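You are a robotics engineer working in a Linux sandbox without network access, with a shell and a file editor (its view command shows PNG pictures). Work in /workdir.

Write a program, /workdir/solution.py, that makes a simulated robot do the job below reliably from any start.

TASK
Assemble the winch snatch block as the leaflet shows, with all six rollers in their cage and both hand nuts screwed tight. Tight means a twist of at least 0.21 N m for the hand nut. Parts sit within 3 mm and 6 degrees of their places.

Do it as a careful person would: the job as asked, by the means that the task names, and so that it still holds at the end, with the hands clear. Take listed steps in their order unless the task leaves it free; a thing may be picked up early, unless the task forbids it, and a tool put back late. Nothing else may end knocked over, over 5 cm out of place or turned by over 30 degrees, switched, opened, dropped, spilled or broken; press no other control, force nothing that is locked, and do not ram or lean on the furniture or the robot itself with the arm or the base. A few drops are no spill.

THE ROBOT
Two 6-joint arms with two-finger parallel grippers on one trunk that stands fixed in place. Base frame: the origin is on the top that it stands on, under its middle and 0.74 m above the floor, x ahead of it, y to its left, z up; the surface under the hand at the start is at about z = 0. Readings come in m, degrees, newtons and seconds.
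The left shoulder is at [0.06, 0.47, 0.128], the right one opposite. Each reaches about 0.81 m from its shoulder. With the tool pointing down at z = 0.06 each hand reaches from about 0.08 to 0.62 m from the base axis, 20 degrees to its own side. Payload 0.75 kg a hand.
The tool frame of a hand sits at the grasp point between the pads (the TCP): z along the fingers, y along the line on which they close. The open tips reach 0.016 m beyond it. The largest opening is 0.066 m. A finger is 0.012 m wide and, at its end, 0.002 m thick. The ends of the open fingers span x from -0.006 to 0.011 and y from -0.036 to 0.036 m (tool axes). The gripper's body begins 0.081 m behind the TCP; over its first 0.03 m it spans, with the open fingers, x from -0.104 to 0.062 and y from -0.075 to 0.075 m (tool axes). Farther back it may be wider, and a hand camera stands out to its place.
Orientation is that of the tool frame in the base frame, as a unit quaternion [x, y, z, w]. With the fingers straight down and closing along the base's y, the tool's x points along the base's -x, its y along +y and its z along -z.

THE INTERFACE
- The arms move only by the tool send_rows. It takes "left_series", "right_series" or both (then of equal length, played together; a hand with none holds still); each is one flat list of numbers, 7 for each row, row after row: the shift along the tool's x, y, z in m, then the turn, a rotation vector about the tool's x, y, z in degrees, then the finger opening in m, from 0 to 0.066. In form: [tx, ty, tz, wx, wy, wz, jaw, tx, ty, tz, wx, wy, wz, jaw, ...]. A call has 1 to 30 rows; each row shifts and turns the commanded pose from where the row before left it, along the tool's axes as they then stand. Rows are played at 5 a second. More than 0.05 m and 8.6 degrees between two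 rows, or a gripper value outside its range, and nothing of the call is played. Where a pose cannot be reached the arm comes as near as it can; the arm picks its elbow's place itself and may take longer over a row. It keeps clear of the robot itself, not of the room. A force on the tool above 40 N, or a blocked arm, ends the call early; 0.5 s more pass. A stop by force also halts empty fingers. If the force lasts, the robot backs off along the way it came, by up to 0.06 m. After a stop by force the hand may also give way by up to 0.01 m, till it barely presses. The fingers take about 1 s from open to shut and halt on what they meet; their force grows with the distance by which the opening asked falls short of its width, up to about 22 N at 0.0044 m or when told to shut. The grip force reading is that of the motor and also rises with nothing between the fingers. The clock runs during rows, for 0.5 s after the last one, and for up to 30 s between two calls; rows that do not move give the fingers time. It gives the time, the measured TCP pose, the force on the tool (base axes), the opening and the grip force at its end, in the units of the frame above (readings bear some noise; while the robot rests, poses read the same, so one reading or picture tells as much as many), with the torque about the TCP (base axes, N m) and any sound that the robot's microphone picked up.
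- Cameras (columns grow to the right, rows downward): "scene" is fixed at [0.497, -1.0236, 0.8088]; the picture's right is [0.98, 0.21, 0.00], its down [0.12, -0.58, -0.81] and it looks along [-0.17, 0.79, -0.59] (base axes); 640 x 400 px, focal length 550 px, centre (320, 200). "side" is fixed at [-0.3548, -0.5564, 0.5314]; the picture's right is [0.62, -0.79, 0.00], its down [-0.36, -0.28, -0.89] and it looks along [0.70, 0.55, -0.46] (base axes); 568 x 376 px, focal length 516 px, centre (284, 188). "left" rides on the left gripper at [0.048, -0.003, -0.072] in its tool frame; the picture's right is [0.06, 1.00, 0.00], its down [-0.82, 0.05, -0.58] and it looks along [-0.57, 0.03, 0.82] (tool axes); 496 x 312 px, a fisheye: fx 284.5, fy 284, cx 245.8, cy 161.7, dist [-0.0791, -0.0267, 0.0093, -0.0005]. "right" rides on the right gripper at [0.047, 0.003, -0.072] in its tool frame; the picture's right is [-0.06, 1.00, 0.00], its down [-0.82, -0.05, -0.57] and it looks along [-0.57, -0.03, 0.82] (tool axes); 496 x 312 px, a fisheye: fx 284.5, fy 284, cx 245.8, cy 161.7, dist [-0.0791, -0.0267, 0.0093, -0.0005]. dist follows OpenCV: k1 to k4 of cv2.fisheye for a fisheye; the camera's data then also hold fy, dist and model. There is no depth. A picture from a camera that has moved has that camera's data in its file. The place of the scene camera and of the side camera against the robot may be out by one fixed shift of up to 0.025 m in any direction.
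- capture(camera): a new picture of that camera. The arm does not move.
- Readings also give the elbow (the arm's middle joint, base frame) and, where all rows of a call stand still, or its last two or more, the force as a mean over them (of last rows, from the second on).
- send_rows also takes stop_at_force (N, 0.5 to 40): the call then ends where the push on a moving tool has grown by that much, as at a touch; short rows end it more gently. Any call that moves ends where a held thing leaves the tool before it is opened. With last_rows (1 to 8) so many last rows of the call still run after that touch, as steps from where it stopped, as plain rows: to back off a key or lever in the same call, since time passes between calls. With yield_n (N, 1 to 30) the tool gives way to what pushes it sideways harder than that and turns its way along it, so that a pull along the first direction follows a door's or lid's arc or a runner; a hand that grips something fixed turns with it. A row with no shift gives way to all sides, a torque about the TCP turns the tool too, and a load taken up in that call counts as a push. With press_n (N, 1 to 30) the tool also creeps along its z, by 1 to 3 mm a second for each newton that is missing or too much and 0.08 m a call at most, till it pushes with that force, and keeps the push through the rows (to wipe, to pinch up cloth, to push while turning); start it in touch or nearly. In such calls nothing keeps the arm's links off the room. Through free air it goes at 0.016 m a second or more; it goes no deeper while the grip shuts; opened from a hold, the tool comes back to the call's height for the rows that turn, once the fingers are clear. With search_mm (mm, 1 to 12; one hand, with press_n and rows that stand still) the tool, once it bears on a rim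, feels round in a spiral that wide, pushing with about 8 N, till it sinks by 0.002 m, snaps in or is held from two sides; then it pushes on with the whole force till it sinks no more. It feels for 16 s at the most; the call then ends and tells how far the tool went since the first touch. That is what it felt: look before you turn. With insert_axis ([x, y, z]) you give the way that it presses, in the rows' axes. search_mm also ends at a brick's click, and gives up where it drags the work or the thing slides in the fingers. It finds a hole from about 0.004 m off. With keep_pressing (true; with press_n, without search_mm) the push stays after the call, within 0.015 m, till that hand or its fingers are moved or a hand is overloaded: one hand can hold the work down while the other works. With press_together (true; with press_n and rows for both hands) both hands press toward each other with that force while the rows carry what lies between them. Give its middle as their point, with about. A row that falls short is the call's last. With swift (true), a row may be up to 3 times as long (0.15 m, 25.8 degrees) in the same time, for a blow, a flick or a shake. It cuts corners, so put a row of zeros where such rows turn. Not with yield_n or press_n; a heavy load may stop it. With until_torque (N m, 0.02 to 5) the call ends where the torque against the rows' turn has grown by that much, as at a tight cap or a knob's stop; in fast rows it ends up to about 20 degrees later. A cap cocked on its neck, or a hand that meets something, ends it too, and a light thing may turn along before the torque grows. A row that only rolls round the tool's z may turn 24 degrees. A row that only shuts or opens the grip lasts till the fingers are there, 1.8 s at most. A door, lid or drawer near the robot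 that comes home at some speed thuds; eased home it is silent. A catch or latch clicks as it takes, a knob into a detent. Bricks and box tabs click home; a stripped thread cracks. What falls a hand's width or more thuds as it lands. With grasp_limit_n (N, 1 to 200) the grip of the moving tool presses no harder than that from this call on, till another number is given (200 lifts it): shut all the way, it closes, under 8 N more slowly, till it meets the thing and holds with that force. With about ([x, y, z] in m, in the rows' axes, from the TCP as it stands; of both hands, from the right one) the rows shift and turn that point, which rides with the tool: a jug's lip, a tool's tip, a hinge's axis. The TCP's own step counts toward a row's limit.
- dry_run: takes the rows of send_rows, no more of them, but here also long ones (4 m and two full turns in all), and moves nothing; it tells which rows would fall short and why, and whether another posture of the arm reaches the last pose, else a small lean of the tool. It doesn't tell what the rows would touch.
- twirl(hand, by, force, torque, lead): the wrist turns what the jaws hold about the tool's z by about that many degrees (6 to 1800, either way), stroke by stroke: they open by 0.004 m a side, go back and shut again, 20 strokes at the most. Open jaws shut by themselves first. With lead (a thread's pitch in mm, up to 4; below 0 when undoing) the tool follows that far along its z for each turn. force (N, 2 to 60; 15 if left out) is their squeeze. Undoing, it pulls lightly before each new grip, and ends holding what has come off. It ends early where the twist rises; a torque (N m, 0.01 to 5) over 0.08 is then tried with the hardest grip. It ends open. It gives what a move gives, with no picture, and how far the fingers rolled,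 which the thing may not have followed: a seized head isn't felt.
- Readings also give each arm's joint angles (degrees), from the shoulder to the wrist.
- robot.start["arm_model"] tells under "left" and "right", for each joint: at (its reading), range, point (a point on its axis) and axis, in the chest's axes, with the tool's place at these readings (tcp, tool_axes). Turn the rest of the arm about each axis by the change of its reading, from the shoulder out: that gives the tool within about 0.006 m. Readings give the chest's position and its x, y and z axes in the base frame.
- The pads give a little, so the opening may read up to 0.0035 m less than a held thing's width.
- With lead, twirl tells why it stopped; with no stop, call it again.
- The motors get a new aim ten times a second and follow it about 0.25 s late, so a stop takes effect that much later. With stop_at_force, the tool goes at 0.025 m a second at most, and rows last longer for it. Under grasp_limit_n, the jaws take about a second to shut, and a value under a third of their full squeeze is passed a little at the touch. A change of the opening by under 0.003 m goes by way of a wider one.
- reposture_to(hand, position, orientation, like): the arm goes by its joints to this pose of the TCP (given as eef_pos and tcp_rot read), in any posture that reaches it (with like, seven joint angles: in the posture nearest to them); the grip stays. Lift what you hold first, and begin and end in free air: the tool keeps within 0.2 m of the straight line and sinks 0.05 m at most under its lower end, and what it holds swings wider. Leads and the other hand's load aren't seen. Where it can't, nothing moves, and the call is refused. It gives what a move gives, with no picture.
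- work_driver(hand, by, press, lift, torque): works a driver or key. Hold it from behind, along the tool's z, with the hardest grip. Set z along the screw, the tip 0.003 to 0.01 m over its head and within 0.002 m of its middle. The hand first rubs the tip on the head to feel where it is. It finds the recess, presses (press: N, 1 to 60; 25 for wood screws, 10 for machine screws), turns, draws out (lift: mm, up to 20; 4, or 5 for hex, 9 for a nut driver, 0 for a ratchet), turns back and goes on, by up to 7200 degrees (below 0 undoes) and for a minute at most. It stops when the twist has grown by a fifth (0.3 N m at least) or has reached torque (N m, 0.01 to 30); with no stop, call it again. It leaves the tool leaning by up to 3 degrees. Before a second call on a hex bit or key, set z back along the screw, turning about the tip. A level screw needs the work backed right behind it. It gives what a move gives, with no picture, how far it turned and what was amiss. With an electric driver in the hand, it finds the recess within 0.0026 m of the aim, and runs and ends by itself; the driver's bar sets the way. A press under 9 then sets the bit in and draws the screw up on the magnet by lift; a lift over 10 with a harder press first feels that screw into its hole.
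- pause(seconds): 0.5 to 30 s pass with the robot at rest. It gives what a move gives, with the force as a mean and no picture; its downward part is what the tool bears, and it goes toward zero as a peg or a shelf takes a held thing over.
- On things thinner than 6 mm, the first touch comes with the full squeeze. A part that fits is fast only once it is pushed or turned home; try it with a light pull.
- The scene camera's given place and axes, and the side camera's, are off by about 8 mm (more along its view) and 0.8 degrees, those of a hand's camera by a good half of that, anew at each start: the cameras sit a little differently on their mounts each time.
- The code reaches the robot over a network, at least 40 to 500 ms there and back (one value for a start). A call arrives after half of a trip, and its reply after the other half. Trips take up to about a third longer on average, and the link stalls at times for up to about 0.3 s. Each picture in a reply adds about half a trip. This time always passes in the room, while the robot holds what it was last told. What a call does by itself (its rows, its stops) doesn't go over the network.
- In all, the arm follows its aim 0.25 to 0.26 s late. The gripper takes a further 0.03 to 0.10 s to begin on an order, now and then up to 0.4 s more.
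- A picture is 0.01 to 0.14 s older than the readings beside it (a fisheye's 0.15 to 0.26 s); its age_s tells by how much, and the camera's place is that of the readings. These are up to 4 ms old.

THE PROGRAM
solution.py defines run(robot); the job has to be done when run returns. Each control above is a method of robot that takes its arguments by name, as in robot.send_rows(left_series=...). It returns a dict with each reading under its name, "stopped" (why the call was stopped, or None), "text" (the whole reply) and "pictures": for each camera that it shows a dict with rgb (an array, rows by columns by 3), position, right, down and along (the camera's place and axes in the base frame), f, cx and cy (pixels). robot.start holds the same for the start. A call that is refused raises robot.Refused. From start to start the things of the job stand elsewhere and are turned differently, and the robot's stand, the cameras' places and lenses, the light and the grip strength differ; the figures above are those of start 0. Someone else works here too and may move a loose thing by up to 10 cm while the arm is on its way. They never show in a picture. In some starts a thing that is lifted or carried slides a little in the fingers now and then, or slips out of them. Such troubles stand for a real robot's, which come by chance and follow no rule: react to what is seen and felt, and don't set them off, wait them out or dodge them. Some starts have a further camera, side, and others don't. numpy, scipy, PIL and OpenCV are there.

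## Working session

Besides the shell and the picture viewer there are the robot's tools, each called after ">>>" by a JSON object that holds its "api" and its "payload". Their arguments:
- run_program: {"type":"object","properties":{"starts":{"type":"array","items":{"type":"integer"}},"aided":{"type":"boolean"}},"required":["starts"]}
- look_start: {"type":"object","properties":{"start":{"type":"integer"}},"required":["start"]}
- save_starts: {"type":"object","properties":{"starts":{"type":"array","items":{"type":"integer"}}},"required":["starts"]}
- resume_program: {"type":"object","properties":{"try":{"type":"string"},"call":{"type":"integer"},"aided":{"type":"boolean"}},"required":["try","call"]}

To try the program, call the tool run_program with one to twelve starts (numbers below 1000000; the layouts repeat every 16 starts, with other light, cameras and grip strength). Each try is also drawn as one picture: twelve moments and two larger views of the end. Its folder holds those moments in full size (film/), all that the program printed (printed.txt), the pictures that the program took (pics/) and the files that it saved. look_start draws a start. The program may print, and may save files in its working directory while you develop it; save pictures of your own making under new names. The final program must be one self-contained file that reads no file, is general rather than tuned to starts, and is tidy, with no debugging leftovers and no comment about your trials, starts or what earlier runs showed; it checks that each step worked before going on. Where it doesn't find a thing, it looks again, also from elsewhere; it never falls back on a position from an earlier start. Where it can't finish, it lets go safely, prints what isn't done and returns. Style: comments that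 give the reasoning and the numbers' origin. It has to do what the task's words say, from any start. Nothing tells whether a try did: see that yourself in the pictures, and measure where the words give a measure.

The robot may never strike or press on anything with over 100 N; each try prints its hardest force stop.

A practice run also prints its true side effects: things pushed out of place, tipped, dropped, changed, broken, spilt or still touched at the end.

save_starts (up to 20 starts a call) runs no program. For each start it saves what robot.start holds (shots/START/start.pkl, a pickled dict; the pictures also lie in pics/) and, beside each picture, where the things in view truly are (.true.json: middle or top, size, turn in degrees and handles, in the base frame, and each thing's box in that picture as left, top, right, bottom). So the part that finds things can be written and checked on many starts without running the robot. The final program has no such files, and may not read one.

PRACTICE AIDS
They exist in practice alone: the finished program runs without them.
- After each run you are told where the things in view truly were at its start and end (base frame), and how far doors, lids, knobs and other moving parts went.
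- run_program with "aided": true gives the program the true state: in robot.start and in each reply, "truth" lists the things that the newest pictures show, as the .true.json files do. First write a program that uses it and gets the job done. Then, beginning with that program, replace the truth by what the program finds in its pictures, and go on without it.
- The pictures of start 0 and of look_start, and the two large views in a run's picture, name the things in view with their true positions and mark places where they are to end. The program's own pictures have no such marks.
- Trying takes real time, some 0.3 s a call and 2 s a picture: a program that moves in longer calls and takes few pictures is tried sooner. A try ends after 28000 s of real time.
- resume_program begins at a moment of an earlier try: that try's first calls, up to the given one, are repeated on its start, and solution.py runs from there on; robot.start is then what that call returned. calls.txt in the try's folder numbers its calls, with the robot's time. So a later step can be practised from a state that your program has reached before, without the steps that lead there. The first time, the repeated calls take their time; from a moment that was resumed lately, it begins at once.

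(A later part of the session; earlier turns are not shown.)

```bash
cd /workdir && cat dev/src/70_handle.py && cat /tmp/c2.py && cat dev/refind.py
```

```text
# ----------------------------------------------------------------------- handling parts

# How far the hand can lean over the bench, towards its camera and away from it.
STEEPEST = np.array([-50, 34]) * DEG
# A leaning hand reaches 3.7 mm farther for each degree.
FERRY_LEANS = np.array([0, -12, 12, -24, 24, 34]) * DEG


def locate(parts, view, others, extents, freedom):
    """Fits parts, as one, to a picture, from the three best shifts within the extents."""
    points, _, normals = map(np.concatenate, zip(*(view.visible_outline(p, others) for p in parts)))
    part, start, shifts = parts[0], parts[0].pose, lattice(extents, 0.7)
    fits = [(0.0, start)]
    if len(points):
        scores = shift_scores(view, points, normals, shifts, 1.5, view.clear)
        for _ in range(3):
            shift = shifts[scores.argmax()]
            scores[length(shifts - shift) < 1.8] = -np.inf
            carry(parts, pose(shift) @ start)
            fits.append((refine(part, [view], freedom, others, riders=parts[1:]), part.pose))
    part.support, frame = max(fits, key=first)
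    carry(parts, frame)
    return part.support


def turns(period):
    """A full circle of turns in steps of this period; with none, in steps of 15 degrees."""
    return [pose(axes=rot_z(a)) for a in np.arange(0, 2 * np.pi - 1e-6, period or 15 * DEG)]


class Grip(NamedTuple):
    cost: float
    arm: Arm
    hold: np.ndarray   # the hand's pose in the part's frame
    width: float       # of the part between the fingers
    opening: float     # of the fingers on their way in


class Handler(Bench):
    """Picks parts up and sets them down."""

    def __init__(self, robot):
        super().__init__(robot)
        self.handled = None   # the loose part that a setback would leave in an unknown place

    def best_allowed(self, arm, options):
        """The cheapest of these (cost, hand pose, ...) that the robot allows, if any."""
        usable = sorted((option for option in options if option[0] < np.inf), key=first)
        return next((option for option in usable if self.allowed(arm, option[1])), None)

    def first_allowed(self, part, grips):
        return next((grip for grip in grips if self.allowed(grip.arm, part.pose @ grip.hold)), None)

    def grips(self, part, arms, leans, kinds):
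        """The grips that there is room for, best first."""
        width, holds = kinds[part.shape]
        lowest, result = self.floor(part.position) + 0.3 - part.position[2], []
        for arm, hold, lean in itertools.product(arms, holds, leans):
            # A bore that lies beyond the fingertips is seen too much aslant to be aimed well,
            # and a deep grip holds better than a shallow one.
            drawback = max(0, inverse(hold)[0, 3]) / 5 + 2 * (hold - holds[0])[2, 3] + self.whim()
            hold = hold @ pose((0, 0, 2), rot_y(lean)) @ pose((0, 0, -2))
            hold[2, 3] = max(hold[2, 3], lowest + 5 * abs(np.sin(lean)))
            if apply(part.pose @ hold, hand_points(width))[:, 2].min() < -0.5:
                continue   # the part lies aslant, and a finger would meet the bench
            for play in (14, 7):
                opening = min(width + play, OPEN)
                cost = rating(arm, part.pose @ hold, (width, opening), self.others(part))
                result.append(Grip(cost + 7 / play + drawback, arm, hold, width, opening))
        return sorted((grip for grip in result if grip.cost < np.inf), key=first)

    def placings(self, arm, part, hold, place):
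        """Costs and hand poses for bringing a part to a place, in each of its like turns."""
        hands = [place @ turn @ hold for turn in turns(part.shape.period)]
        opening = GRIPS[part.shape][0] + 5
        return [(rating(arm, raised(hand, 4), (opening,), self.others(part)) + self.whim(), hand)
                for hand in hands]

    def close_on(self, arm, part, hand, width):
        """Lowers the open fingers round a part and shuts them."""
        opening = arm.jaw
        if arm.lower(hand) > 2.5:
            raise Setback(f"the fingers met something on their way round the {part.shape.name}")
        arm.fingers(0)
        if not arm.grips(width):
            arm.fingers(opening)
            self.doubts.append(part.position)
            raise Setback(f"the fingers did not close on the {part.shape.name}")

    def pick(self, part, grip):
        _, arm, hold, width, opening = grip
        note("pick", part, [], arm.side, grip.cost, arm.polar(part.pose @ hold)[0], tilt_of(hold) / DEG)
        self.handled, others = part, self.others(part)

        def sight(extent):
            view = arm.look()
            locate([part], view, others, (extent, extent, 0),
                   spread(3, 0.7, 1.5 if part.shape is EYE else 0.2))
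            note("sighted", part, [view], view.novelty(part))
            if part.support < (SEEN if part.shape is part.shape.upright else FAINT):
                self.doubts.append(part.position)
                raise Setback(f"the {part.shape.name} is not where it was")

        # One picture shows the whole part, and a second shows it from just above.
        arm.jaw = OPEN
        self.travel(arm, raised(part.pose @ hold, 45 + min(part.shape.radius, 60)))
        sight(5)
        above = raised(part.pose @ hold, min(part.shape.height - hold[2, 3] + 8, 22))
        if clearance(apply(above, hand_points(OPEN)), others) < 3:
            arm.fingers(opening)
        arm.approach(above)
        sight(2.5)
        arm.fingers(opening)
        self.close_on(arm, part, part.pose @ hold, width)
        held = inverse(arm.hand) @ part.pose
        # The fingers have centred the part between them.
        arm.load, arm.held = part, pose((0, -apply(held, hold[:3, 3])[1], 0)) @ held
        note("closed", None, [], pz(arm.held), arm.opening)
        arm.rise(25)

    def release(self, arm, opening):
        part = arm.load
        part.pose, arm.load = arm.hand @ arm.held, None
        arm.fingers(opening)
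        arm.rise(45)

    def free_places(self, part, taker, obstacles):
        """Random poses on the bare bench with room for the part, and their cost; best first."""
        spots = self.dice.uniform((100, -440, 0), (500, 440, 0), (6000, 3))
        grip_point = GRIPS[part.shape][1][0][:2, 3] * bool(part.shape.period)
        places = np.array([pose(spot, rot_z(self.dice.uniform(0, 2 * np.pi))) for spot in spots])
        places = places @ pose((*-grip_point, 0))
        room = np.inf
        for x, y, _, radius, *_ in part.shape.tubes:
            centres = (places @ (x, y, 2, 1))[:, :3]
            nearest = np.min([other.distance(centres + (0, 0, other.position[2]))
                              for other in obstacles], axis=0)
            room = np.minimum(room, np.minimum(nearest, furniture_distance(centres) - 28) - radius)
        # Best is a roomy place nearby, at about 400 mm, the middle of the taking arm's reach.
        reach = length((spots - taker.linkage.shoulder)[:, :2])
        costs = (((reach - 400) / 100) ** 4 + 60 / np.clip(room, 1, 40)
                 + length(spots - part.position) / 300)
        return [(costs[i], places[i]) for i in np.argsort(costs) if room[i] > 8]

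    def set_down(self, arm, taker, reserved=()):
        """Stands the held part on the bench, where the taking arm can get at it."""
        part, hold = arm.load, inverse(arm.held)
        # A part that was picked up lying stays some degrees aslant, and rocks upright when let go.
        lean = np.arctan2(-hold[2, 0], hold[2, 2])
        hold = hold @ pose(axes=rot_y(np.clip(lean, *STEEPEST) - lean))
        hold[2, 3] = max(hold[2, 3], 0)
        opening, obstacles = round(arm.opening) + 9, [*self.others(part), *reserved]
        options = ((cost + rating(arm, place @ hold, (opening,), obstacles), place @ hold)
                   for cost, place in self.free_places(part, taker, obstacles))
        best = self.best_allowed(arm, itertools.islice((o for o in options if o[0] < np.inf), 40))
        if not best:
            raise Setback(f"there is no room to set the {part.shape.name} down")
        self.travel(arm, raised(best[1], 45))
        arm.lower(raised(best[1], -8), pace=3, free=30)   # the touch ends it
        self.release(arm, opening)
        note("setdown", part, [])
        part.pose = pose((*part.position[:2], 0), rot_z(yaw_of(part.pose)))

    def relocate(self, part, taker, reserved=()):
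        """Brings a part to a handier place; the taking arm does so itself if it can.

        The hand takes a lying part leaning one way, and stands it up by leaning the other way.
        Where there is no room for that, it lays the part out in the open first.
        """
        ways = [(FERRY_LEANS, GRIPS)]
        if part.shape is not part.shape.upright:
            ways = [(STEEPEST[1:], GRIPS), (STEEPEST[:1], GRIPS), *ways, (FERRY_LEANS, END_GRIPS)]
        for (leans, kinds), arms in itertools.product(ways, ([taker], self.arms)):
            grip = self.first_allowed(part, self.grips(part, arms, leans, kinds))
            if grip:
                break
        else:
            self.handled = part
            self.doubts.append(part.position)
            raise Setback(f"there is no way to grip the {part.shape.name}")
        self.pick(part, grip)
        if leans is not FERRY_LEANS:
            ends = (grip.arm.held @ turn @ part.shape.tipped for turn in turns(np.pi))
            grip.arm.held, part.shape = min(ends, key=tilt_of), part.shape.upright
        self.set_down(grip.arm, taker, reserved)

    def through_grips(self, part, place, leans):
        """The grips that serve both for picking the part up and at the place, best first."""
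        result, placing = [], {}
        for grip in self.grips(part, self.arms, leans, GRIPS):
            # Grips that differ only by a turn of the part into itself place it alike.
            kind = (grip.arm, *inverse(grip.hold)[:3, 2:].round(1).flat)
            if kind not in placing:
                placing[kind] = min(map(first, self.placings(grip.arm, part, grip.hold, place)))
            result.append(grip._replace(cost=grip.cost + placing[kind]))
        return sorted((grip for grip in result if grip.cost < np.inf), key=first)

    def fetch(self, part, place, leans):
        """Picks the part up with a hand that can bring it to the place, and gives that arm.

        If no hand can do both with ease, or the part has fallen over, it is relocated first.
        A grip in the open costs about 10; one at full stretch or in a tight spot twice that.
        """
        for bearable in (20, 28, 36, np.inf):
            if part.shape is part.shape.upright:
                grips = self.through_grips(part, place, leans)
                grip = self.first_allowed(part, [grip for grip in grips if grip.cost < bearable])
                if grip:
                    self.pick(part, grip)
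                    return grip.arm
            self.relocate(part, self.nearest_arm(place))
        raise Setback(f"no hand can bring the {part.shape.name} to its place")
from refind import *
d='/workdir/runs/024_start69'; f=[n for n in notes(d) if n[1]=='found'][-1]; b=bench_at(d,f[0]); V=[loadview(d,k) for k in range(f[2][-1]-21,f[2][-1]+1)]
lib.note=lambda w,p,*a: print(w,p.shape.name,txt(p,[]))
t=time.time(); b.restock(Search(V)); print(time.time()-t)
ims=crops(V,(523,174,6),(),2,190,8)
p=Part(LYING[ROLLER],pose((523,174,0),rot_z(174*DEG)))
for yaw,x in ((174,523),(90,526),(135,521)):
  p.pose=pose((x,174,0),rot_z(yaw*DEG))
  print(yaw,[ (len(g),round(g[0].cost,1) if g else 0) for g in (b.grips(p,b.arms,l,k) for l,k in [(STEEPEST[1:], GRIPS), (STEEPEST[:1], GRIPS),(FERRY_LEANS, GRIPS), (FERRY_LEANS, END_GRIPS)])])
for pos,yaw in (((166,390,0),-89),((300,-76,0),0),((300,-98,4),0),((228,-200,0),90),((300,230,0),0)):
  p.pose=pose(pos,rot_z(yaw*DEG))
  print(pos,round(float(min(t.distance(np.add(pos,(0,0,8))) for t in b.trays)),1),[ (len(g),round(g[0].cost,1) if g else 0) for g in (b.grips(p,b.arms,l,k) for l,k in [(STEEPEST[1:], GRIPS), (STEEPEST[:1], GRIPS),(FERRY_LEANS, GRIPS), (FERRY_LEANS, END_GRIPS)])])
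d='/workdir/runs/024_start73'
for n in notes(d):
    if n[1] in('sighted','held') and n[2][0]>=138 and n[3][0].shape is NUT: ims.append(draw(loadview(d,n[2][0]),n[3],2,crop=(n[3][0].position+(0,0,14),190)))
mont(ims,8,'/workdir/v/a.png')
# refind.py RUNPREFIX [start...] : repeats the search after each DROP offline
from off import *
import re,os
def bench_at(d,call):
    S=[pickle.load(open(f,'rb')) for f in glob.glob(d+'/state_*.pkl')]; s=max((x for x in S if x['calls']<=call),key=lambda x:x['calls'])
    b=Assembler(Fake(pickle.load(open(d+'/start.pkl','rb'))))
    for k in('trays','loose','block'): setattr(b,k,[Part(SHAPES[n],f) for n,f,*_ in s[k]])
    return b
def cases(prefix):
    for d in sorted(glob.glob(f'/workdir/runs/{prefix}*')):
        N=notes(d)
        for i,n in enumerate(N):
            if n[1]=='DROP':
                f=next((m for m in N[i:] if m[1]=='found'),None)
                if not f: continue
                b=bench_at(d,n[0]); sh=f[3][0].shape.upright
                st=max(pickle.load(open(x,'rb'))['calls'] for x in glob.glob(d+'/state_*.pkl') if pickle.load(open(x,'rb'))['calls']<=n[0])
                p0=next(m for m in N if m[1]=='pick' and m[0]>=st)[3][0]
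                b.loose.remove(min((p for p in b.loose if p.shape.upright is sh),key=lambda p:apart(p.pose,p0.pose)))
                V=[loadview(d,k) for k in f[2]]; c=np.mean([v.hand[:2,3] for v in V],0)
                T=[t for t in vtruth(d,f[2][-1]) if t.shape is sh and not any(p.shape.upright is sh and apart(p.pose,t.pose)<5 for p in b.loose+b.block)]
                yield d,f[2][-1],b,sh,Search(V,(c-160,(320,320))),T
def txt(p,T): return f"{'ly'*(p.shape is not p.shape.upright)}{'' if T and apart(p.pose,T[0].pose)<14 else 'F'+str(p.position[:2].round().astype(int))} z{p.position[2]:.1f} t{tilt_of(p.pose)/DEG:.0f} e{p.evidence:.2f}"
if __name__=='__main__':
  for d,n,b,sh,S,T in cases(sys.argv[1]):
    K=b.loose+b.block; t0=time.time(); o=''
    for s in [sh]+([LYING[sh]] if sh in LYING else []):
        F=S.find(s,1,K,2); P=sorted(S.perched(s,K),key=lambda p:-p.evidence)
        o+=' | '+' / '.join(txt(x[0],T) if x else '-' for x in (F,P))
    print(d[-2:],n,sh.name,T[0].position.round() if T else '',o,f'{time.time()-t0:.0f}s')
```

```bash
cd /workdir && cat dev/src/80_build.py
```

```text
# ------------------------------------------------------------------------- the assembly

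class Step(NamedTuple):
    """One part's way into the block; all heights count from the lower cheek's underside."""
    shape: Shape
    seat: tuple           # where it comes to rest
    gate: float           # the height at which the fit becomes close
    tips: float = 0       # the fingertips stay above this; the part falls the rest of the way
    guides: tuple = ()    # the parts, loose themselves, that it has to be centred on


EASY_REACH = 530    # from a shoulder; an upright hand can rise to 150 mm there
STUD_TOP = 63
THREAD_START = 52   # a nut slides freely over a stud's tip down to here
NUT_HOME = 43       # and bears on the upper cheek here,
PITCH = 1.5         # six turns later
# A quick turn into the stop would prise the fingers off and shove the block, so the last
# 70 degrees are left to slow steps.
FREE_RUN = (THREAD_START - NUT_HOME) / PITCH * 2 * np.pi - 70 * DEG
# The wrist's friction makes up 0.05 N m of a reading, so this is about 0.32 N m on the nut:
# half as much again as is asked for. From 0.45 N m on, the nut prises the fingers apart.
TIGHT = 0.37
# The leaflet's order. The cheek's plate is 8 mm thick, a washer 4 and the race 22; the studs'
# shanks, which fit the bores closely, end at 41 mm.
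STEPS = [
    Step(WASHER, (0, 0, 8), 41, 13),
    Step(SHEAVE, (0, 0, 12), 17),
    Step(RACE, (0, 0, 12), 41),
    Step(CAGE, (0, 0, 12), 34, 34, (RACE, SHEAVE)),
    *(Step(ROLLER, tuple(polar(22.4, pocket, 14)), 34, 35, (RACE, SHEAVE, CAGE))
      for pocket in PRONGS - 30 * DEG),
    Step(WASHER, (0, 0, 34), 41, 34),
    Step(BUSH, (*STUD_2, 8), 41),
    Step(EYE, (*STUD_2, 8), 38, 22, (BUSH,)),
    Step(UPPER_CHEEK, (0, 0, 38), 43),
    *(Step(NUT, (*stud, THREAD_START), STUD_TOP) for stud in STUDS),
]
# How far a seated part can lie off its seat, if more than 0.25 mm; rollers go with the cage.
PLAY = {SHEAVE: 3, CAGE: 0.6, ROLLER: np.inf, EYE: 1.2}
# Where to aim in one attempt after another, in the hand's axes. The camera looks aslant
# along x, which makes that the less certain direction.
RETRY_AIMS = [(0, 0), (0, 0), (-0.9, 0), (0.9, 0), (0, -0.9), (0, 0.9), (-1.7, 0), (1.7, 0)]


class Assembler(Handler):
    """Builds the block."""

    def __init__(self, robot):
        super().__init__(robot)
        self.screwed = collections.Counter()   # how far each nut has been turned

    # ---- keeping track of the block

    def draw_near(self):
        """Slides the lower cheek in if a stud is too far out for an upright hand to work over it.

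        At 1.1 kg the cheek is beyond an arm's payload, so it is not lifted.
        """
        cheek = self.block[0]
        for _ in range(3):
            studs = [cheek.pose @ pose((*stud, 0)) for stud in STUDS]
            reaches = [self.nearest_arm(stud).polar(stud)[0] for stud in studs]
            far, options = int(np.argmax(reaches)), []
            if reaches[far] < EASY_REACH + 15:
                return
            for arm, roll in itertools.product(self.arms, (-90 * DEG, 90 * DEG)):
                radius, bearing = arm.polar(studs[far])[:2]
                hand = arm.from_polar(radius, bearing, 24, roll)
                pull = polar(EASY_REACH - radius, bearing)
                # The cheek swivels in the grip, such that the other stud stays about in line.
                along = studs[1][:3, 3] - studs[0][:3, 3] + (pull if far else -pull)
                drawn = (pose(studs[far][:3, 3] + pull, rot_z(np.arctan2(along[1], along[0])))
                         @ pose((-STUDS[far][0], 0, 0)))
                room = clearance(apply(drawn, LOWER_CHEEK.edges[:, :3]), self.others(cheek), 30)
                cost = (length(pull) - room) / 5 + 50 * (not arm.linkage.reaches(hand))
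                options.append((cost + self.whim(), arm, hand, pull))
            _, arm, hand, pull = min(options, key=first)
            note("draw", cheek, [], arm.side, pull, reaches)
            arm.jaw = 40
            self.travel(arm, raised(hand, 65))
            arm.approach(raised(hand, 42))
            cheek.support = 0   # from here on its place is unknown
            self.close_on(arm, cheek, hand, 16)
            # The arm gives by some 8 mm before the cheek slides.
            arm.follow(arm.way([pose(pull * (1 + 8 / length(pull))) @ arm.plan], 4))
            arm.fingers(40)
            self.free_hands()
            self.find_block()

    def study_cheek(self):
        """Looks at the lower cheek from close by, so that the calibration is best there."""
        self.draw_near()
        cheek, views = self.block[0], []
        arm = self.nearest_arm(cheek.pose)
        radius, bearing = arm.polar(cheek.pose @ pose((30, 0, 0)))[:2]
        for roll, height in ((-120, 85), (-40, 110), (40, 85), (120, 110)):
            hand = arm.from_polar(min(radius, 530), bearing, height, roll * DEG)
            if rating(arm, hand, (OPEN,), ()) < np.inf and self.allowed(arm, hand):
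                self.travel(arm, hand)
                views.append(arm.look())
                self.track_block(views[-1])
        self.scenes.append((views, [cheek]))
        calibrate_finely(self.arms, self.scenes)
        note("cheek", cheek, views)

    def seat(self, step):
        """Where the step's part belongs, as the block stands now."""
        frame = self.block[0].pose
        guides = [part for part in self.block if part.shape in step.guides]
        if step.shape is ROLLER:
            frame = pose(frame[:3, 3], rot_z(yaw_of(guides[-1].pose)))
        stud = apply(frame, (*(STUD_2 if step.shape is EYE else MAIN_STUD), 0))
        shift = np.mean([part.position - stud for part in guides] or [np.zeros(3)], axis=0)
        return pose(shift * (1, 1, 0)) @ frame @ pose(step.seat)

    def in_block(self, part):
        """A part's pose in the lower cheek's frame."""
        return inverse(self.block[0].pose) @ part.pose

    def fit_seated(self, part, step, view, others):
        """Fits a seated part to a picture, no farther off its seat than its fit allows."""
        freedom = spread(0.7, 1, 1, 5) if step.shape is EYE else spread(0.3, 0.01, 0.01, 5)
        refine(part, [view], freedom, others, (3, 1.5))
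        local = self.in_block(part)
        aside = local[:2, 3] - step.seat[:2]
        local[:2, 3] -= aside * max(0, 1 - PLAY.get(step.shape, 0.25) / (length(aside) + 1e-9))
        part.pose = self.block[0].pose @ local
        return part.support

    def track_block(self, view, guides=(), newcomer=None):
        """Updates the block's pose, as every touch may shift it, and those of the guides."""
        others = self.block + [newcomer] * bool(newcomer)
        support = locate(self.block, view, others, (4, 4, 0), spread(2, 0.05, 0.02, 2))
        note("block", others, [view])
        if support < FAINT:
            raise Setback("the block is not where it was")
        for part, step in zip(self.block[1:], STEPS):
            if part.shape in guides:
                self.fit_seated(part, step, view, others)
                note("guide", None, [], part.shape.name, part.support, pz(self.in_block(part)))

    def find_block(self):
        """Seeks the block as a whole, first round its last place and then all over the bench."""
        seats = [(LOWER_CHEEK, (0, 0, 0))] + [step[:2] for step in STEPS[:len(self.block) - 1]]
        edges = [shape.edges + (*seat, 0, 0, 0, 0) for shape, seat in seats]
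        tubes = [row + (x, y, 0, 0, z, z) for shape, (x, y, z) in seats for row in shape.tubes]
        whole = Shape("block", edges, tubes, 360, (0,))
        for search in (lambda: self.look_round(self.block[0].pose), lambda: Search(self.survey())):
            for found in search().find(whole, 1, self.loose, 0.3):
                note("refound", None, [], found.support, pz(found.pose))
                if found.support > 0.3:
                    carry(self.block, found.pose)
                    self.block[0].support = found.support
                    return
        raise Setback("the block is not to be seen")

    # ---- putting a part in

    def check_load(self, arm, view, knocked):
        """Measures how the part lies in the fingers; a knock may have tilted or raised it."""
        part = arm.load
        part.pose = view.hand @ arm.held
        slid = copy.copy(part)
        refine(part, [view], spread(1, 2, 3, 3) if knocked else spread(1, 0.3, 0.3, 3),
               self.block, (6, 3, 2))
        locate([slid], view, self.block, (3, 3, 12), spread(3, 4, 4, 5))
        note("held", part, [view], arm.opening, slid.support, twist_between(arm.held, inverse(view.hand) @ slid.pose) / (1, 1, 1, DEG, DEG, DEG))
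        # Only a shift across the picture is to be believed; a slide of 5 mm makes some 7 pixels.
        here, there = (view.outline(part.shape.edges, fit.pose)[1] for fit in (part, slid))
        far = length(there - here).mean() > 6.5
        if arm.opening < 3 or part.support < max(FAINT, 0.7 * slid.support * far):
            raise Setback(f"the {part.shape.name} has slipped")
        arm.held = inverse(view.hand) @ part.pose

    def clear_seat(self, step, part):
        """Moves aside what stands where the part will go; the eye juts out over the bench."""
        placed = Part(step.shape, self.seat(step))
        for other in self.loose:
            if other is not part and any(placed.covers(apply(other.pose, (x, y, 0)), radius + 3)
                                         for x, y, _, radius, *_ in other.shape.tubes):
                self.relocate(other, self.nearest_arm(placed.pose), [placed])

    def install(self, step):
        # A part that was lost over the block may have dropped into its very seat.
        if self.setbacks and self.missing(step.shape):
            part, heights = self.inspect(self.nearest_arm(self.seat(step)), step)
            if heights[0] > max(0.4, 0.8 * heights.max()):
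                self.block.append(part)
                return
        part = self.take(step.shape)
        self.clear_seat(step, part)
        leans = np.array([0, -12, 12] if step.shape in (RACE, ROLLER, BUSH, EYE) else [0]) * DEG
        arm = self.fetch(part, raised(self.seat(step), 10), leans)
        hold = inverse(arm.held)
        # The part is let go at this height; where it can, it is pressed 1 mm onto its seat.
        end = max(step.seat[2] - 1, step.tips + 5 * np.sin(tilt_of(hold)) - hold[2, 3])
        place = raised(self.seat(step), end - step.seat[2])
        best = self.best_allowed(arm, self.placings(arm, part, hold, place))
        if not best:
            raise Setback(f"there is no room to put the {part.shape.name} in")
        arm.held = inverse(best[1]) @ place

        def hand_at(height):
            return raised(self.seat(step), height - step.seat[2]) @ inverse(arm.held)

        def sight(knocked=False):
            view = arm.look()
            self.check_load(arm, view, knocked)
            self.track_block(view, step.guides, part)

        self.travel(arm, hand_at(STUD_TOP + 30))
        arm.approach(hand_at(STUD_TOP + 9))
        if step.gate < STUD_TOP:
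            sight()
            arm.lower(hand_at(step.gate + 10), pace=8)
        # The arm is too soft sideways to slide a part that bears on an edge, so it lifts it and
        # tries again after a new picture. Each knock may tilt the part in the fingers.
        gripped, through = arm.held, min(end + 5.5, (max(end, step.seat[2]) + step.gate) / 2)
        for attempt, aside in enumerate(RETRY_AIMS):
            sight(knocked=attempt > 0)
            if tilt_of(inverse(gripped) @ arm.held) > 9 * DEG:
                break
            if arm.lower(hand_at(step.gate - 5) @ pose((*aside, 0)), pace=3) < 2:
                arm.lower(hand_at(end) @ pose((*aside, 0)), steering=0.15)
            note("SHORT", None, [], part.shape.name, attempt, (arm.hand @ arm.held)[2, 3] - self.block[0].position[2], end)
            if arm.miss(hand_at(through))[2] > 0:
                self.release(arm, GRIPS[step.shape][0] + 5)
                self.block.append(self.confirm(arm, step, part))
                self.loose.remove(part)
                return
            arm.rise(10)
        raise Setback(f"the {part.shape.name} does not go in")

    def inspect(self, arm, step):
        """Looks at a seat, from more sides while in doubt.

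        Gives the part as it would sit there, and the support for its being 0, 3, 6... mm higher.
        """
        middle = pose((40 if step.shape in (EYE, UPPER_CHEEK) else 0, 0, 0))
        radius, bearing = arm.polar(self.seat(step) @ middle)[:2]
        heights, rows = np.arange(0, step.gate - step.seat[2] + 4, 3), []
        part, roll, arm.jaw = Part(step.shape, self.seat(step)), arm.polar(arm.plan)[3], OPEN
        for turn in np.array([0, 50, 100, -50, -100]) * DEG:
            hand = arm.from_polar(radius, bearing, 85, roll + turn)
            if abs(roll + turn) > FULL_ROLL or not self.route(arm, hand)[1]:
                continue
            self.travel(arm, hand)
            view, part.pose = arm.look(), self.seat(step)
            self.track_block(view, step.guides, part)
            trials = [Part(step.shape, self.seat(step) @ pose(axes=rot_z(yaw * DEG)))
                      for yaw in ((0, -4, 4) if step.shape in (EYE, CAGE) else (0,))]
            part = max(trials, key=lambda trial: self.fit_seated(trial, step, view, self.block))
            # Edges that the part would hide speak against it, if they show.
            covered, bare = (np.concatenate([edge_equations(view, other, bodies, 1.5, 0)[1]
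                                             for other in self.block])
                             for bodies in (self.block + [part], self.block))
            showing = (bare.sum() - covered.sum()) / (len(bare) - len(covered) + 20)
            higher = [refine(Part(step.shape, raised(part.pose, z)), [view],
                             spread(0.05, 0.5, 0.5, 5), self.block, (3, 1.5)) for z in heights[1:]]
            rows.append([part.support - max(0, showing - 0.3), *higher])
            supports = np.mean(rows, axis=0)
            note("SEATED", [part] + self.block, [view], pz(self.in_block(part)), showing, 100 * supports)
            if supports[0] > max(0.42, 0.8 * supports.max()):
                break
        return part, np.mean(rows or [0 * heights], axis=0)

    def confirm(self, arm, step, part):
        """Checks that a part which was let go has reached its seat; gives it as it sits there."""
        seated, heights = self.inspect(arm, step)
        if heights.max() < FAINT:
            raise Setback(f"the {part.shape.name} is not to be seen in its seat")
        if heights[0] > max(SEEN, 0.8 * heights.max()):
            return seated
        # Pictures from above tell heights poorly, so the fingertips feel for it, and push it home.
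        width, holds = GRIPS[step.shape]
        hands = [seated.pose @ raised(hold, step.shape.height - hold[2, 3]) for hold in holds]
        options = [(rating(other, raised(hand, 4), (width - 5.5,), self.others(part)), hand, other)
                   for other in self.arms for hand in hands]
        _, hand, arm = min(options, key=first)
        arm.jaw = width - 5.5
        self.travel(arm, raised(hand, 75 - step.seat[2]))
        left = arm.lower(raised(hand, -1), pace=3, free=60 - step.gate) - 1
        note("PRESSED", None, [], left)
        arm.rise(TRAVEL - arm.hand[2, 3])
        if left > 3.5:   # it is taken out again from where it has stuck
            part.pose, part.evidence, self.handled = raised(seated.pose, left), 1.0, None
            raise Setback(f"the {part.shape.name} has stuck above its seat")
        return seated

    # ---- turning a part that is in

    def sight_seated(self, arm, part, freedom):
        view = arm.look()
        self.track_block(view)
        if refine(part, [view], freedom, self.block, (6, 3, 1.5)) < FAINT:
            raise Setback(f"the {part.shape.name} is not to be seen in the block")
        note("turning", part, [view], pz(self.in_block(part)))

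    def align_eye(self):
        """Centres the eye's shank between the pins, which leave it some 5 degrees either way."""
        eye = self.block[-1]
        arm = self.nearest_arm(eye.pose)
        width, holds = turning_grip(8, 44, (0, 180, -30, 30, 150, 210))
        for _ in range(4):
            askew = yaw_of(self.in_block(eye))
            if abs(askew) < 2.5 * DEG:
                return
            hands = [pose(eye.position, rot_z(yaw_of(eye.pose))) @ hold for hold in holds]
            costs = [rating(arm, hand, (width, width + 12), self.others(eye)) + i // 2 + self.whim()
                     for i, hand in enumerate(hands)]
            best = self.best_allowed(arm, zip(costs, hands))
            if not best:
                break
            arm.jaw = width + 12
            self.travel(arm, raised(best[1], 60))
            arm.approach(raised(best[1], 20))
            self.close_on(arm, eye, best[1], width)
            arm.roll(-askew)
            arm.fingers(width + 12)
            arm.rise(60)
            eye.pose = eye.pose @ pose(axes=rot_z(-askew / 2))
            self.sight_seated(arm, eye, spread(0.7, 0.5, 1, 5))
        raise Setback("the eye stays askew")

    def strokes(self, arm, nut):
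        """The longest run of grips round a nut that there is room for, in clockwise order."""
        width, holds = GRIPS[NUT]
        hands = sorted((raised(nut.pose @ hold, 2) for hold in holds),
                       key=lambda hand: -arm.polar(hand)[3])

        def has_room(hand):
            return (abs(arm.linkage.readings_at(hand)[5]) < FULL_ROLL - 5 * DEG
                    and clearance(apply(hand, hand_points(width + 14)), ()) > 3)

        runs = [list(run) for fits, run in itertools.groupby(hands, has_room) if fits]
        return max(runs, key=len, default=[])

    def tighten(self, index):
        """Screws a nut of the block down stroke by stroke, with a look at it before each."""
        nut, width = self.block[index], GRIPS[NUT][0]
        arm = self.nearest_arm(nut.pose)
        for stroke in range(60):
            hands = self.strokes(arm, nut)
            if len(hands) < 2:
                raise Setback("there is no room to turn the hand nut")
            arm.jaw = width + 14
            if stroke:
                arm.roll(arm.polar(hands[0])[3] - arm.polar(arm.plan)[3])
            else:
                self.travel(arm, raised(hands[0], 35))
                arm.approach(raised(hands[0], 18))
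            hold = inverse(nut.pose) @ hands[0]
            self.sight_seated(arm, nut, spread(0.1, 1, 0.02, 10))
            self.close_on(arm, nut, nut.pose @ hold, width)
            start = arm.q[5]
            sweep = min((len(hands) - 1) * NUT.period, FULL_ROLL - start)
            quick = np.clip(FREE_RUN - self.screwed[nut], 0, sweep)
            try:
                if quick:
                    arm.roll(-quick, until_torque=0.3)
                tight = self.feel_home(arm, sweep - quick)
            except Setback:
                self.screwed[nut] = FREE_RUN   # it has met resistance early; go slowly from now on
                raise
            finally:
                angle = arm.q[5] - start
                nut.pose = nut.pose @ pose((0, 0, -PITCH * angle / (2 * np.pi)), rot_z(-angle))
                self.screwed[nut] += angle
            arm.fingers(width + 14)
            arm.rise(18)
            if tight:
                self.sight_seated(arm, nut, spread(0.1, 1, 0.02, 10))
                if self.in_block(nut)[2, 3] > NUT_HOME + 3:
                    raise Setback("the hand nut binds above the upper cheek")
                return
        raise Setback("the hand nut does not run down")

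    def feel_home(self, arm, sweep):
        """Turns the gripped nut on in small steps; tells whether it became tight in this sweep.

        Once the nut bears, the twist grows by 0.012 N m a degree. If a weak grip begins to give
        way before the full twist, 0.3 N m as read still leaves the nut over what is asked for.
        """
        twist, narrowest, step = 0.0, arm.opening, 2 * DEG
        while sweep > 0:
            arm.roll(-step)
            sweep, narrowest = sweep - step, min(narrowest, arm.opening)
            # A single reading is noisy by 0.03 N m, so two in a row have to agree.
            held, twist = min(twist, arm.twist), arm.twist
            step = np.clip(min((TIGHT - twist) / 0.025 * DEG, sweep), 1.5 * DEG, 10 * DEG)
            note("twist", None, [], arm.q[5] / DEG, twist, arm.opening)
            if held > (0.3 if arm.opening > narrowest + 0.6 else TIGHT):
                return True
            if arm.opening > narrowest + 1.2:
                break
        return False

    # ---- the whole job

    def take(self, shape):
        """A loose part of this shape; if none is known, the bench is surveyed afresh."""
        if not any(part.shape.upright is shape for part in self.loose):
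            self.restock(Search(self.survey(self.dice.uniform(-12, 12))))
        parts = [part for part in self.loose if part.shape.upright is shape]
        if not parts:
            raise Setback(f"no {shape.name} is to be seen")

        def urgency(part):
            """A part that has fallen onto another, or right beside it, may be in the way."""
            crowding = any(other.covers(part.position, shape.radius)
                           for other in self.loose + self.block if other is not part)
            return part.evidence + crowding + self.whim() / 5

        return max(parts, key=urgency)

    def free_hands(self):
        """Lifts both hands clear, and stands on the bench what they still carry."""
        for arm in self.arms:
            if arm.load:
                arm.load.pose = arm.hand @ arm.held
                arm.fingers(0)
                if arm.opening < 3:
                    arm.load = None
            if not arm.load and not arm.jaw:
                arm.fingers(arm.opening + 8)
            if arm.hand[2, 3] < TRAVEL - 10:
                arm.rise(TRAVEL - arm.hand[2, 3])
            if arm.load:
                self.set_down(arm, self.nearest_arm(self.block[0].pose))
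            arm.jaw = OPEN

    def recover(self):
        """After a setback, looks afresh for whatever may have moved."""
        self.free_hands()
        if self.block and self.block[0].support < FAINT:
            self.find_block()
        if self.handled in self.loose:
            self.loose.remove(self.handled)
            self.restock(self.look_round(self.handled.pose))

    def persist(self, task):
        """Does a task, with up to seven more attempts after setbacks."""
        for self.setbacks in itertools.count():
            try:
                if self.setbacks:
                    self.recover()
                return task()
            except Setback as setback:
                note("SETBACK", None, [], setback)
                if self.setbacks == 7:
                    raise
                print(f"Trying again, as {setback}.")

    def tasks(self):
        """The job's tasks, each with the words for it."""
        yield "find the parts", self.take_stock
        yield "measure the lower cheek", self.study_cheek
        for step in STEPS:
            yield f"put in the {step.shape.name}", functools.partial(self.install, step)
            if step.shape is EYE:
                yield "centre the eye", self.align_eye
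            if step.shape is NUT:
                yield "tighten the hand nut", functools.partial(self.tighten, -1)
        # The second nut draws the upper cheek down, which may ease the first.
        yield "check the first nut", functools.partial(self.tighten, -2)

    def withdraw(self):
        self.handled = None
        self.free_hands()
        for arm in self.arms:
            self.park(arm)


def run(robot):
    assembler = Assembler(robot)
    tasks = list(assembler.tasks())
    try:
        while tasks:
            assembler.persist(tasks[0][1])
            tasks.pop(0)
        print("The snatch block is assembled, and both hand nuts are tight.")
    except Setback as setback:
        print(f"Stopped, as {setback}. Not done: {', '.join(map(first, tasks))}.")
    try:
        assembler.persist(assembler.withdraw)
    except Setback as setback:
        print(f"The hands could not be withdrawn, as {setback}.")
```

```bash
cd /workdir && cat dev/h_drop.py && cat dev/src/15_shapes.py
```

```text
# practice only: drops parts on awkward places, to exercise the recovery
_fetch=Handler.fetch; RNG=[None]; DONE=set(); P_DROP=0.4
def _fetch2(self,part,place,leans):
    arm=_fetch(self,part,place,leans)
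    if RNG[0] is None: RNG[0]=np.random.default_rng(int(abs(self.robot.start['pictures']['scene']['position'][0])*1e6))
    g=RNG[0]; k=len(self.block)
    if k in DONE: return arm
    DONE.add(k)
    if g.uniform()>(P_DROP*.6 if part.shape is ROLLER else P_DROP): return arm
    for _ in range(300):
        kind=g.choice(['rim','edge','block','part','bare'],p=[.3,.25,.15,.15,.15]); r=min(part.shape.radius,40); j=g.uniform(-r,r,3)*(.7,.7,0)
        rest=[p for p in self.loose if p is not part]
        if kind=='rim': at=apply(self.trays[g.integers(2)].pose,g.choice(TRAY.edges)[:3])+j
        elif kind=='edge': at=apply(self.block[0].pose,g.choice(LOWER_CHEEK.edges[LOWER_CHEEK.edges[:,2]==8])[:3])+j
        elif kind=='block': at=apply(self.block[0].pose,(g.uniform(-45,110),g.uniform(-40,40),0))
        elif kind=='part' and rest: at=rest[g.integers(len(rest))].position+j
        else: at=np.r_[g.uniform(150,450),g.uniform(-50,250),0]
        mid=np.r_[part.shape.edges[:,:2].mean(0),0]
        rad,bear=arm.polar(pose(at))[:2]; h=arm.from_polar(rad,bear,TRAVEL-10,arm.polar(arm.plan)[3],*arm.polar(arm.plan)[4:])
        h=pose((at-apply(h@arm.held,mid))*(1,1,0))@h
        if at[0]<470 and at[1]<440 and rating(arm,h,(OPEN,),())<np.inf and self.allowed(arm,h): break
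    self.travel(arm,h); note('DROP',None,[],part.shape.name,kind,at)
    arm.jaw=min(OPEN,GRIPS[part.shape][0]+12); p=arm.polar(h); p[1]+=g.choice([-1,1])*60/p[0]
    arm.follow(arm.way([arm.from_polar(*p)],16),rest=3); arm.follow(arm.way([h],25))
    raise Setback('dropped on purpose')
Handler.fetch=_fetch2
_tasks=Assembler.tasks
Assembler.tasks=lambda self:[t for t in _tasks(self)][:-4]
_print=print
def print(*a,**k):
    if k or not str(a[0]).startswith('Trying'): _print(*[str(x)[:110] if not k else x for x in a],**k)
# ------------------------------------------------------------------------------ shapes
# All dimensions were triangulated from hand-camera pictures. Polished sides mirror the
# bench, so mostly the rims of top faces serve as edges. An edge point is a row of
# (position, tangent, reach): the outline of a rounded body lies "reach" off its centre line.

def arc(radius, z, centre=(0, 0), span=(0, 2 * np.pi), reach=0):
    count = max(3, int((span[1] - span[0]) * (1.6 + radius / 6)))
    a = span[0] + (np.arange(count) + 0.5) / count * (span[1] - span[0])
    return np.c_[centre[0] + radius * np.cos(a), centre[1] + radius * np.sin(a),
                 np.full(count, z), -np.sin(a), np.cos(a), np.zeros(count), np.full(count, reach)]


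def straight(start, end, count, reach=0):
    start, way = np.array(start, float), np.subtract(end, start)
    steps = (np.arange(count)[:, None] + 0.5) / count
    return np.c_[start + steps * way, np.tile([*way / length(way), reach], (count, 1))]


def polar(radius, angle, z=0):
    return np.array([radius * np.cos(angle), radius * np.sin(angle), z])


def turned(edges, angle):
    return np.c_[edges[:, :3] @ rot_z(angle).T, edges[:, 3:6] @ rot_z(angle).T, edges[:, 6]]


def seen_from_above(edges):
    """Where edge points lie in a plan view, and the normals there."""
    normals = edges[:, [4, 3]] * (1, -1)
    return edges[:, :2] + edges[:, 6:] * normals, normals


def tube(inner, outer, bottom, top, centre=(0, 0)):
    """An upright hollow cylinder; bodies are unions of these."""
    return [centre[0], centre[1], inner or -np.inf, outer, bottom, top]


def flanks(radius, height):
    """The sides and the foot of an upright cylinder."""
    sides = [straight((0, 0, 1), (0, 0, height - 1), height // 5, r) for r in (-radius, radius)]
    return [arc(radius, 0.5)[::2], *sides]


def cheek_rim(span, z):
    """A cheek is the hull of a disc of 61 mm radius and one of 26 mm, "span" apart."""
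    a = np.arccos((61 - 26) / span)
    return [arc(61, z, span=(a, 2 * np.pi - a)), arc(26, z, (span, 0), (-a, a)),
            *(straight(polar(61, s, z), polar(26, s, z) + (span, 0, 0), 20) for s in (a, -a))]


def cheek_plate(span, top):
    return [tube(0, 61 - 35 * t, 0, top, (span * t, 0)) for t in (0, 0.4, 0.75, 1)]


def prong_top(angle):
    span = (angle - 12 * DEG, angle + 12 * DEG)
    return [arc(16.8, 20, span=span), arc(27.85, 20, span=span),
            *(straight(polar(17, a, 20), polar(27.5, a, 20), 4) for a in span)]


def lobed_rim():
    """A nut has eight lobes of 1 mm on a radius of 14.9 mm."""
    angles = np.linspace(0, 2 * np.pi, 49) + np.pi / 48
    corners = [polar(14.9 + np.cos(8 * a), a, 18) for a in angles]
    return [straight(start, end, 1) for start, end in zip(corners, corners[1:])]


class Shape:
    """A kind of part. Its origin is on its main axis, at its underside."""

    def __init__(self, name, edges, tubes, period=0, levels=(0, 4), top_view=None):
        self.name, self.edges, self.tubes = name, np.vstack(edges), np.array(tubes, float)
        self.period = period * DEG   # the turn after which it looks the same; 0 if round
        self.levels = levels         # heights it may rest at: bench 0, tray 4, riser 12
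        self.upright = self
        self.height = self.tubes[:, 5].max()
        self.radius = (length(self.tubes[:, :2]) + self.tubes[:, 3]).max()
        # A search begins with the circles about the main axis, which no turn changes;
        # a shape that has none is tried at every 15 degrees.
        self.top_view = self.edges if top_view is None else np.vstack(top_view)
        spots, normals = seen_from_above(self.top_view)
        about_axis = abs((spots * normals[:, ::-1] * (1, -1)).sum(axis=1)) < 1e-6
        rings, points = np.unique(np.c_[length(spots), self.top_view[:, 2]][about_axis].round(2),
                                  axis=0, return_counts=True)
        circles = [turned(arc(*ring), a) for ring in rings[points > 6] for a in (0, 1, 2)]
        self.patterns = ([np.vstack(circles)] if circles else
                         [turned(self.top_view, a) for a in np.arange(0, self.period, 15 * DEG)])

    def distance(self, x, y, z):
        result = np.inf
        for cx, cy, inner, outer, bottom, top in self.tubes.tolist():
            r = np.hypot(x - cx, y - cy)
            result = np.minimum(result, np.maximum(np.maximum(r - outer, inner - r),
                                                   np.maximum(z - top, bottom - z)))
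        return result


STUDS = MAIN_STUD, STUD_2 = (0, 0), (95, 0)
KNOB = (47.5, 0)
PRONGS = np.arange(6) * 60 * DEG + 30 * DEG
LOWER_CHEEK = Shape(
    "lower cheek",
    [*cheek_rim(113, 8), arc(29.9, 12), arc(39.9, 12),
     *(arc(r, z, at) for at in STUDS for r, z in ((7.8, 40.8), (4, 63)))],
    [*cheek_plate(113, 8), tube(30, 40, 8, 12),
     *(tube(0, r, 8, top, at) for at in STUDS for r, top in ((7.8, 41), (5, 63))),
     *(tube(0, 2, 8, 21, (129, y)) for y in (-12.3, 12.3))], 360, (0,))
UPPER_CHEEK = Shape(
    "upper cheek", [*cheek_rim(95, 5.6), arc(8, 5.6), arc(8, 5.6, STUD_2), arc(8.4, 24, KNOB)],
    [*cheek_plate(95, 5.6), tube(0, 9, 5, 24, KNOB)], 360, (0, 4, 12))
WASHER = Shape("washer", [arc(28, 4), arc(8.2, 4)], [tube(8.2, 28, 0, 4)], 0, (0, 4, 12))
SHEAVE = Shape("sheave", [arc(54.5, 21), arc(29, 21)], [tube(29, 55, 0, 21)])
RACE = Shape("inner race", [arc(15.6, 22), arc(8.7, 22)], [tube(8.3, 16, 0, 22)])
CAGE = Shape(
    "cage", [arc(28.15, 2), arc(16.25, 2), *(e for a in PRONGS for e in prong_top(a))],
    [tube(16.3, 28.2, 0, 2), *(tube(0, 0.22 * r, 2, 20, polar(r, a))
                               for a in PRONGS for r in (20, 23.5))], 60)
ROLLER = Shape("roller", [arc(5.1, 19), *flanks(6, 19)], [tube(0, 6, 0, 19)],
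               top_view=[arc(5.1, 19)])
BUSH = Shape("bush", [arc(12.2, 30), arc(8.5, 30), *flanks(12.2, 30)], [tube(8.3, 12.2, 0, 30)],
             top_view=[arc(12.2, 30), arc(8.5, 30), arc(12.2, 0)])
EYE = Shape(
    "eye",
    [arc(22, 16), arc(13, 16), arc(21, 8, (66, 0), reach=-7),
     arc(21, 8, (66, 0), (-2.7, 2.7), 7),
     *(straight((23, 6 * side, 13), (38, 6 * side, 13), 4, -2 * side) for side in (-1, 1))],
    [tube(13, 22, 0, 16), tube(14, 28, 4, 12, (66, 0)),
     *(tube(0, 7.5, 1, 15, (x, 0)) for x in (25, 32, 39))], 360)
NUT = Shape("hand nut", [*lobed_rim(), arc(4.9, 18)], [tube(5, 16, 0, 18)], 45)


class Lying(Shape):
    """A round part that has fallen over. Its origin is on the floor under its middle."""

    def __init__(self, upright):
        inner, r, _, height = upright.tubes[0, 2:]
        half = height / 2
        self.tipped = pose((-half, 0, r), rot_y(90 * DEG))
        rims = np.vstack([arc(radius, height) for radius in (inner + 0.4, r - 0.5) if radius > 0])
        end = np.c_[apply(self.tipped, rims[:, :3]), rims[:, 3:6] @ rot_y(90 * DEG).T, rims[:, 6]]
        sides = [straight((1 - half, 0, r), (half - 1, 0, r), 10, side * r) for side in (-1, 1)]
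        # From above it shows glints along its length, which stop at its ends.
        z = 1.4 * r
        glints = [straight((-half, y, z), (half, y, z), 6) for y in np.linspace(-r, r, 6)]
        crests = [straight((x, -r, z), (x, r, z), 12) for x in (-half, half)]
        super().__init__(upright.name, [end, turned(end, np.pi), *sides],
                         [tube(0, r, 0, 2 * r, (x, 0)) for x in (-half / 2, half / 2)],
                         180, top_view=glints + crests)
        self.upright = upright

    def distance(self, x, y, z):
        return self.upright.distance(self.tipped[2, 3] - z, y, x - self.tipped[0, 3])


LYING = {shape: Lying(shape) for shape in (RACE, ROLLER, BUSH, NUT)}


class Tray(Shape):
    """A tray of 280 by 240 mm, with a floor 4 mm thick and a rim 11 mm high."""

    def __init__(self):
        corners = [(138, 118, 11), (-138, 118, 11), (-138, -118, 11), (138, -118, 11)]
        super().__init__("tray", [straight(corners[i - 1], corners[i], 40) for i in range(4)],
                         [tube(0, 184, 0, 11)], 180, (0,))

    def distance(self, x, y, z):
        outside = np.maximum(abs(x) - 140, abs(y) - 120)
        return np.maximum(outside, np.minimum(z - 4, np.maximum(z - 11, -7 - outside)))


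TRAY = Tray()
HOLDERS = [(-105, y, 0) for y in range(-90, 91, 36)]   # the roller tray's six empty sockets


class Part:
    """One thing on the bench, in the fingers or in the block."""

    def __init__(self, shape, frame):
        self.shape, self.pose, self.levels = shape, frame, shape.levels
        self.support = 0.0    # the share of its visible edges that the last fit found
        self.evidence = 0.0   # the same, marked down where few pictures showed it

    @property
    def position(self):
        return self.pose[:3, 3]

    def covers(self, position, margin=0.0):
        """Whether a place lies within the part's outline, seen from above."""
        centres = apply(self.pose, self.shape.tubes[:, [0, 1, 4]])[:, :2]
        return (length(centres - position[:2]) < self.shape.tubes[:, 3] + margin).any()

    def distance(self, points):
        """About how far these points lie outside the body; below zero inside."""
        local = apply(inverse(self.pose), points).astype(np.float32)
        return self.shape.distance(local[..., 0], local[..., 1], local[..., 2])

    def merges_with(self, others):
        """Whether much of its outline, taken at about mid-height, lies in the bench or a part."""
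        x, y, z = self.shape.top_view[self.shape.top_view[:, 2] > 3, :3].T
        points = apply(self.pose, np.c_[x, y, z / 2 + 2])
        gaps = np.min([points[:, 2], *(other.distance(points) for other in others)], axis=0)
        return np.mean(gaps < 1.5) > 0.3


# Cross-sections of a finger: height, from x, to x, and inner and outer side beyond the jaw.
FINGER = np.array([(2, -5, 5, 0, 1.8), (36, -13, 17.3, 3.3, 16.4), (51, -18, 22.6, 4.8, 26),
                   (64, -25, 27, 6, 30), (82, -25, 40, 8, 40)])


def finger_corners(opening, side):
    return np.array([[(x, side * (opening / 2 + y), z) for x in (x0, x1) for y in (y0, y1)]
                     for z, x0, x1, y0, y1 in FINGER])


def finger_edges(opening):
    """The fingers' outline as their own camera sees it."""
    lines = [((-3.3, -0.09, 2.17), (3.3, -0.09, 2.08), 8),
             ((5.55, 0.07, 3.68), (22.6, 4.81, 51.0), 29),
             ((-5.41, 2.7, 4.45), (-11.75, 16.4, 36.0), 28)]
    return np.vstack([straight(*(np.add(line[:2], (0, opening / 2, 0)) * (1, side, 1)), line[2])
                      for line in lines for side in (-1, 1)])


# The part of the bench that the arms can reach: its corner and its size.
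BENCH = np.array([(10, -500), (704, 1024)])


def furniture_distance(points):
    """Distance from the fixed things: the leaflet's board, the trunk's pole, the arms' feet."""
    x, y, z = np.moveaxis(points, -1, 0)
    board = np.maximum((528 - x) * np.sin(62 * DEG) + z * np.cos(62 * DEG), abs(y - 82) - 213)
    off_foot = np.hypot(x - 60, abs(y) - 470)
    feet = np.minimum(np.maximum(off_foot - 110, z - 20), np.maximum(off_foot - 75, z - 180))
    pole = np.hypot(x, y) - np.interp(z, (50, 130), (55, 25))
    # Their feet are known well; their slopes leave up to 8 mm of doubt.
    return np.minimum(np.minimum(board, pole) - np.clip(z / 8, 0, 8), feet)


def open_bench(area, scale=1):
    """A map of the places in an area (corner, size) that no furniture stands on."""
    x, y = np.meshgrid(*(corner + np.arange(0, size, scale) for corner, size in np.transpose(area)))
    return furniture_distance(np.dstack([x, y, 0 * x])) > 0
```

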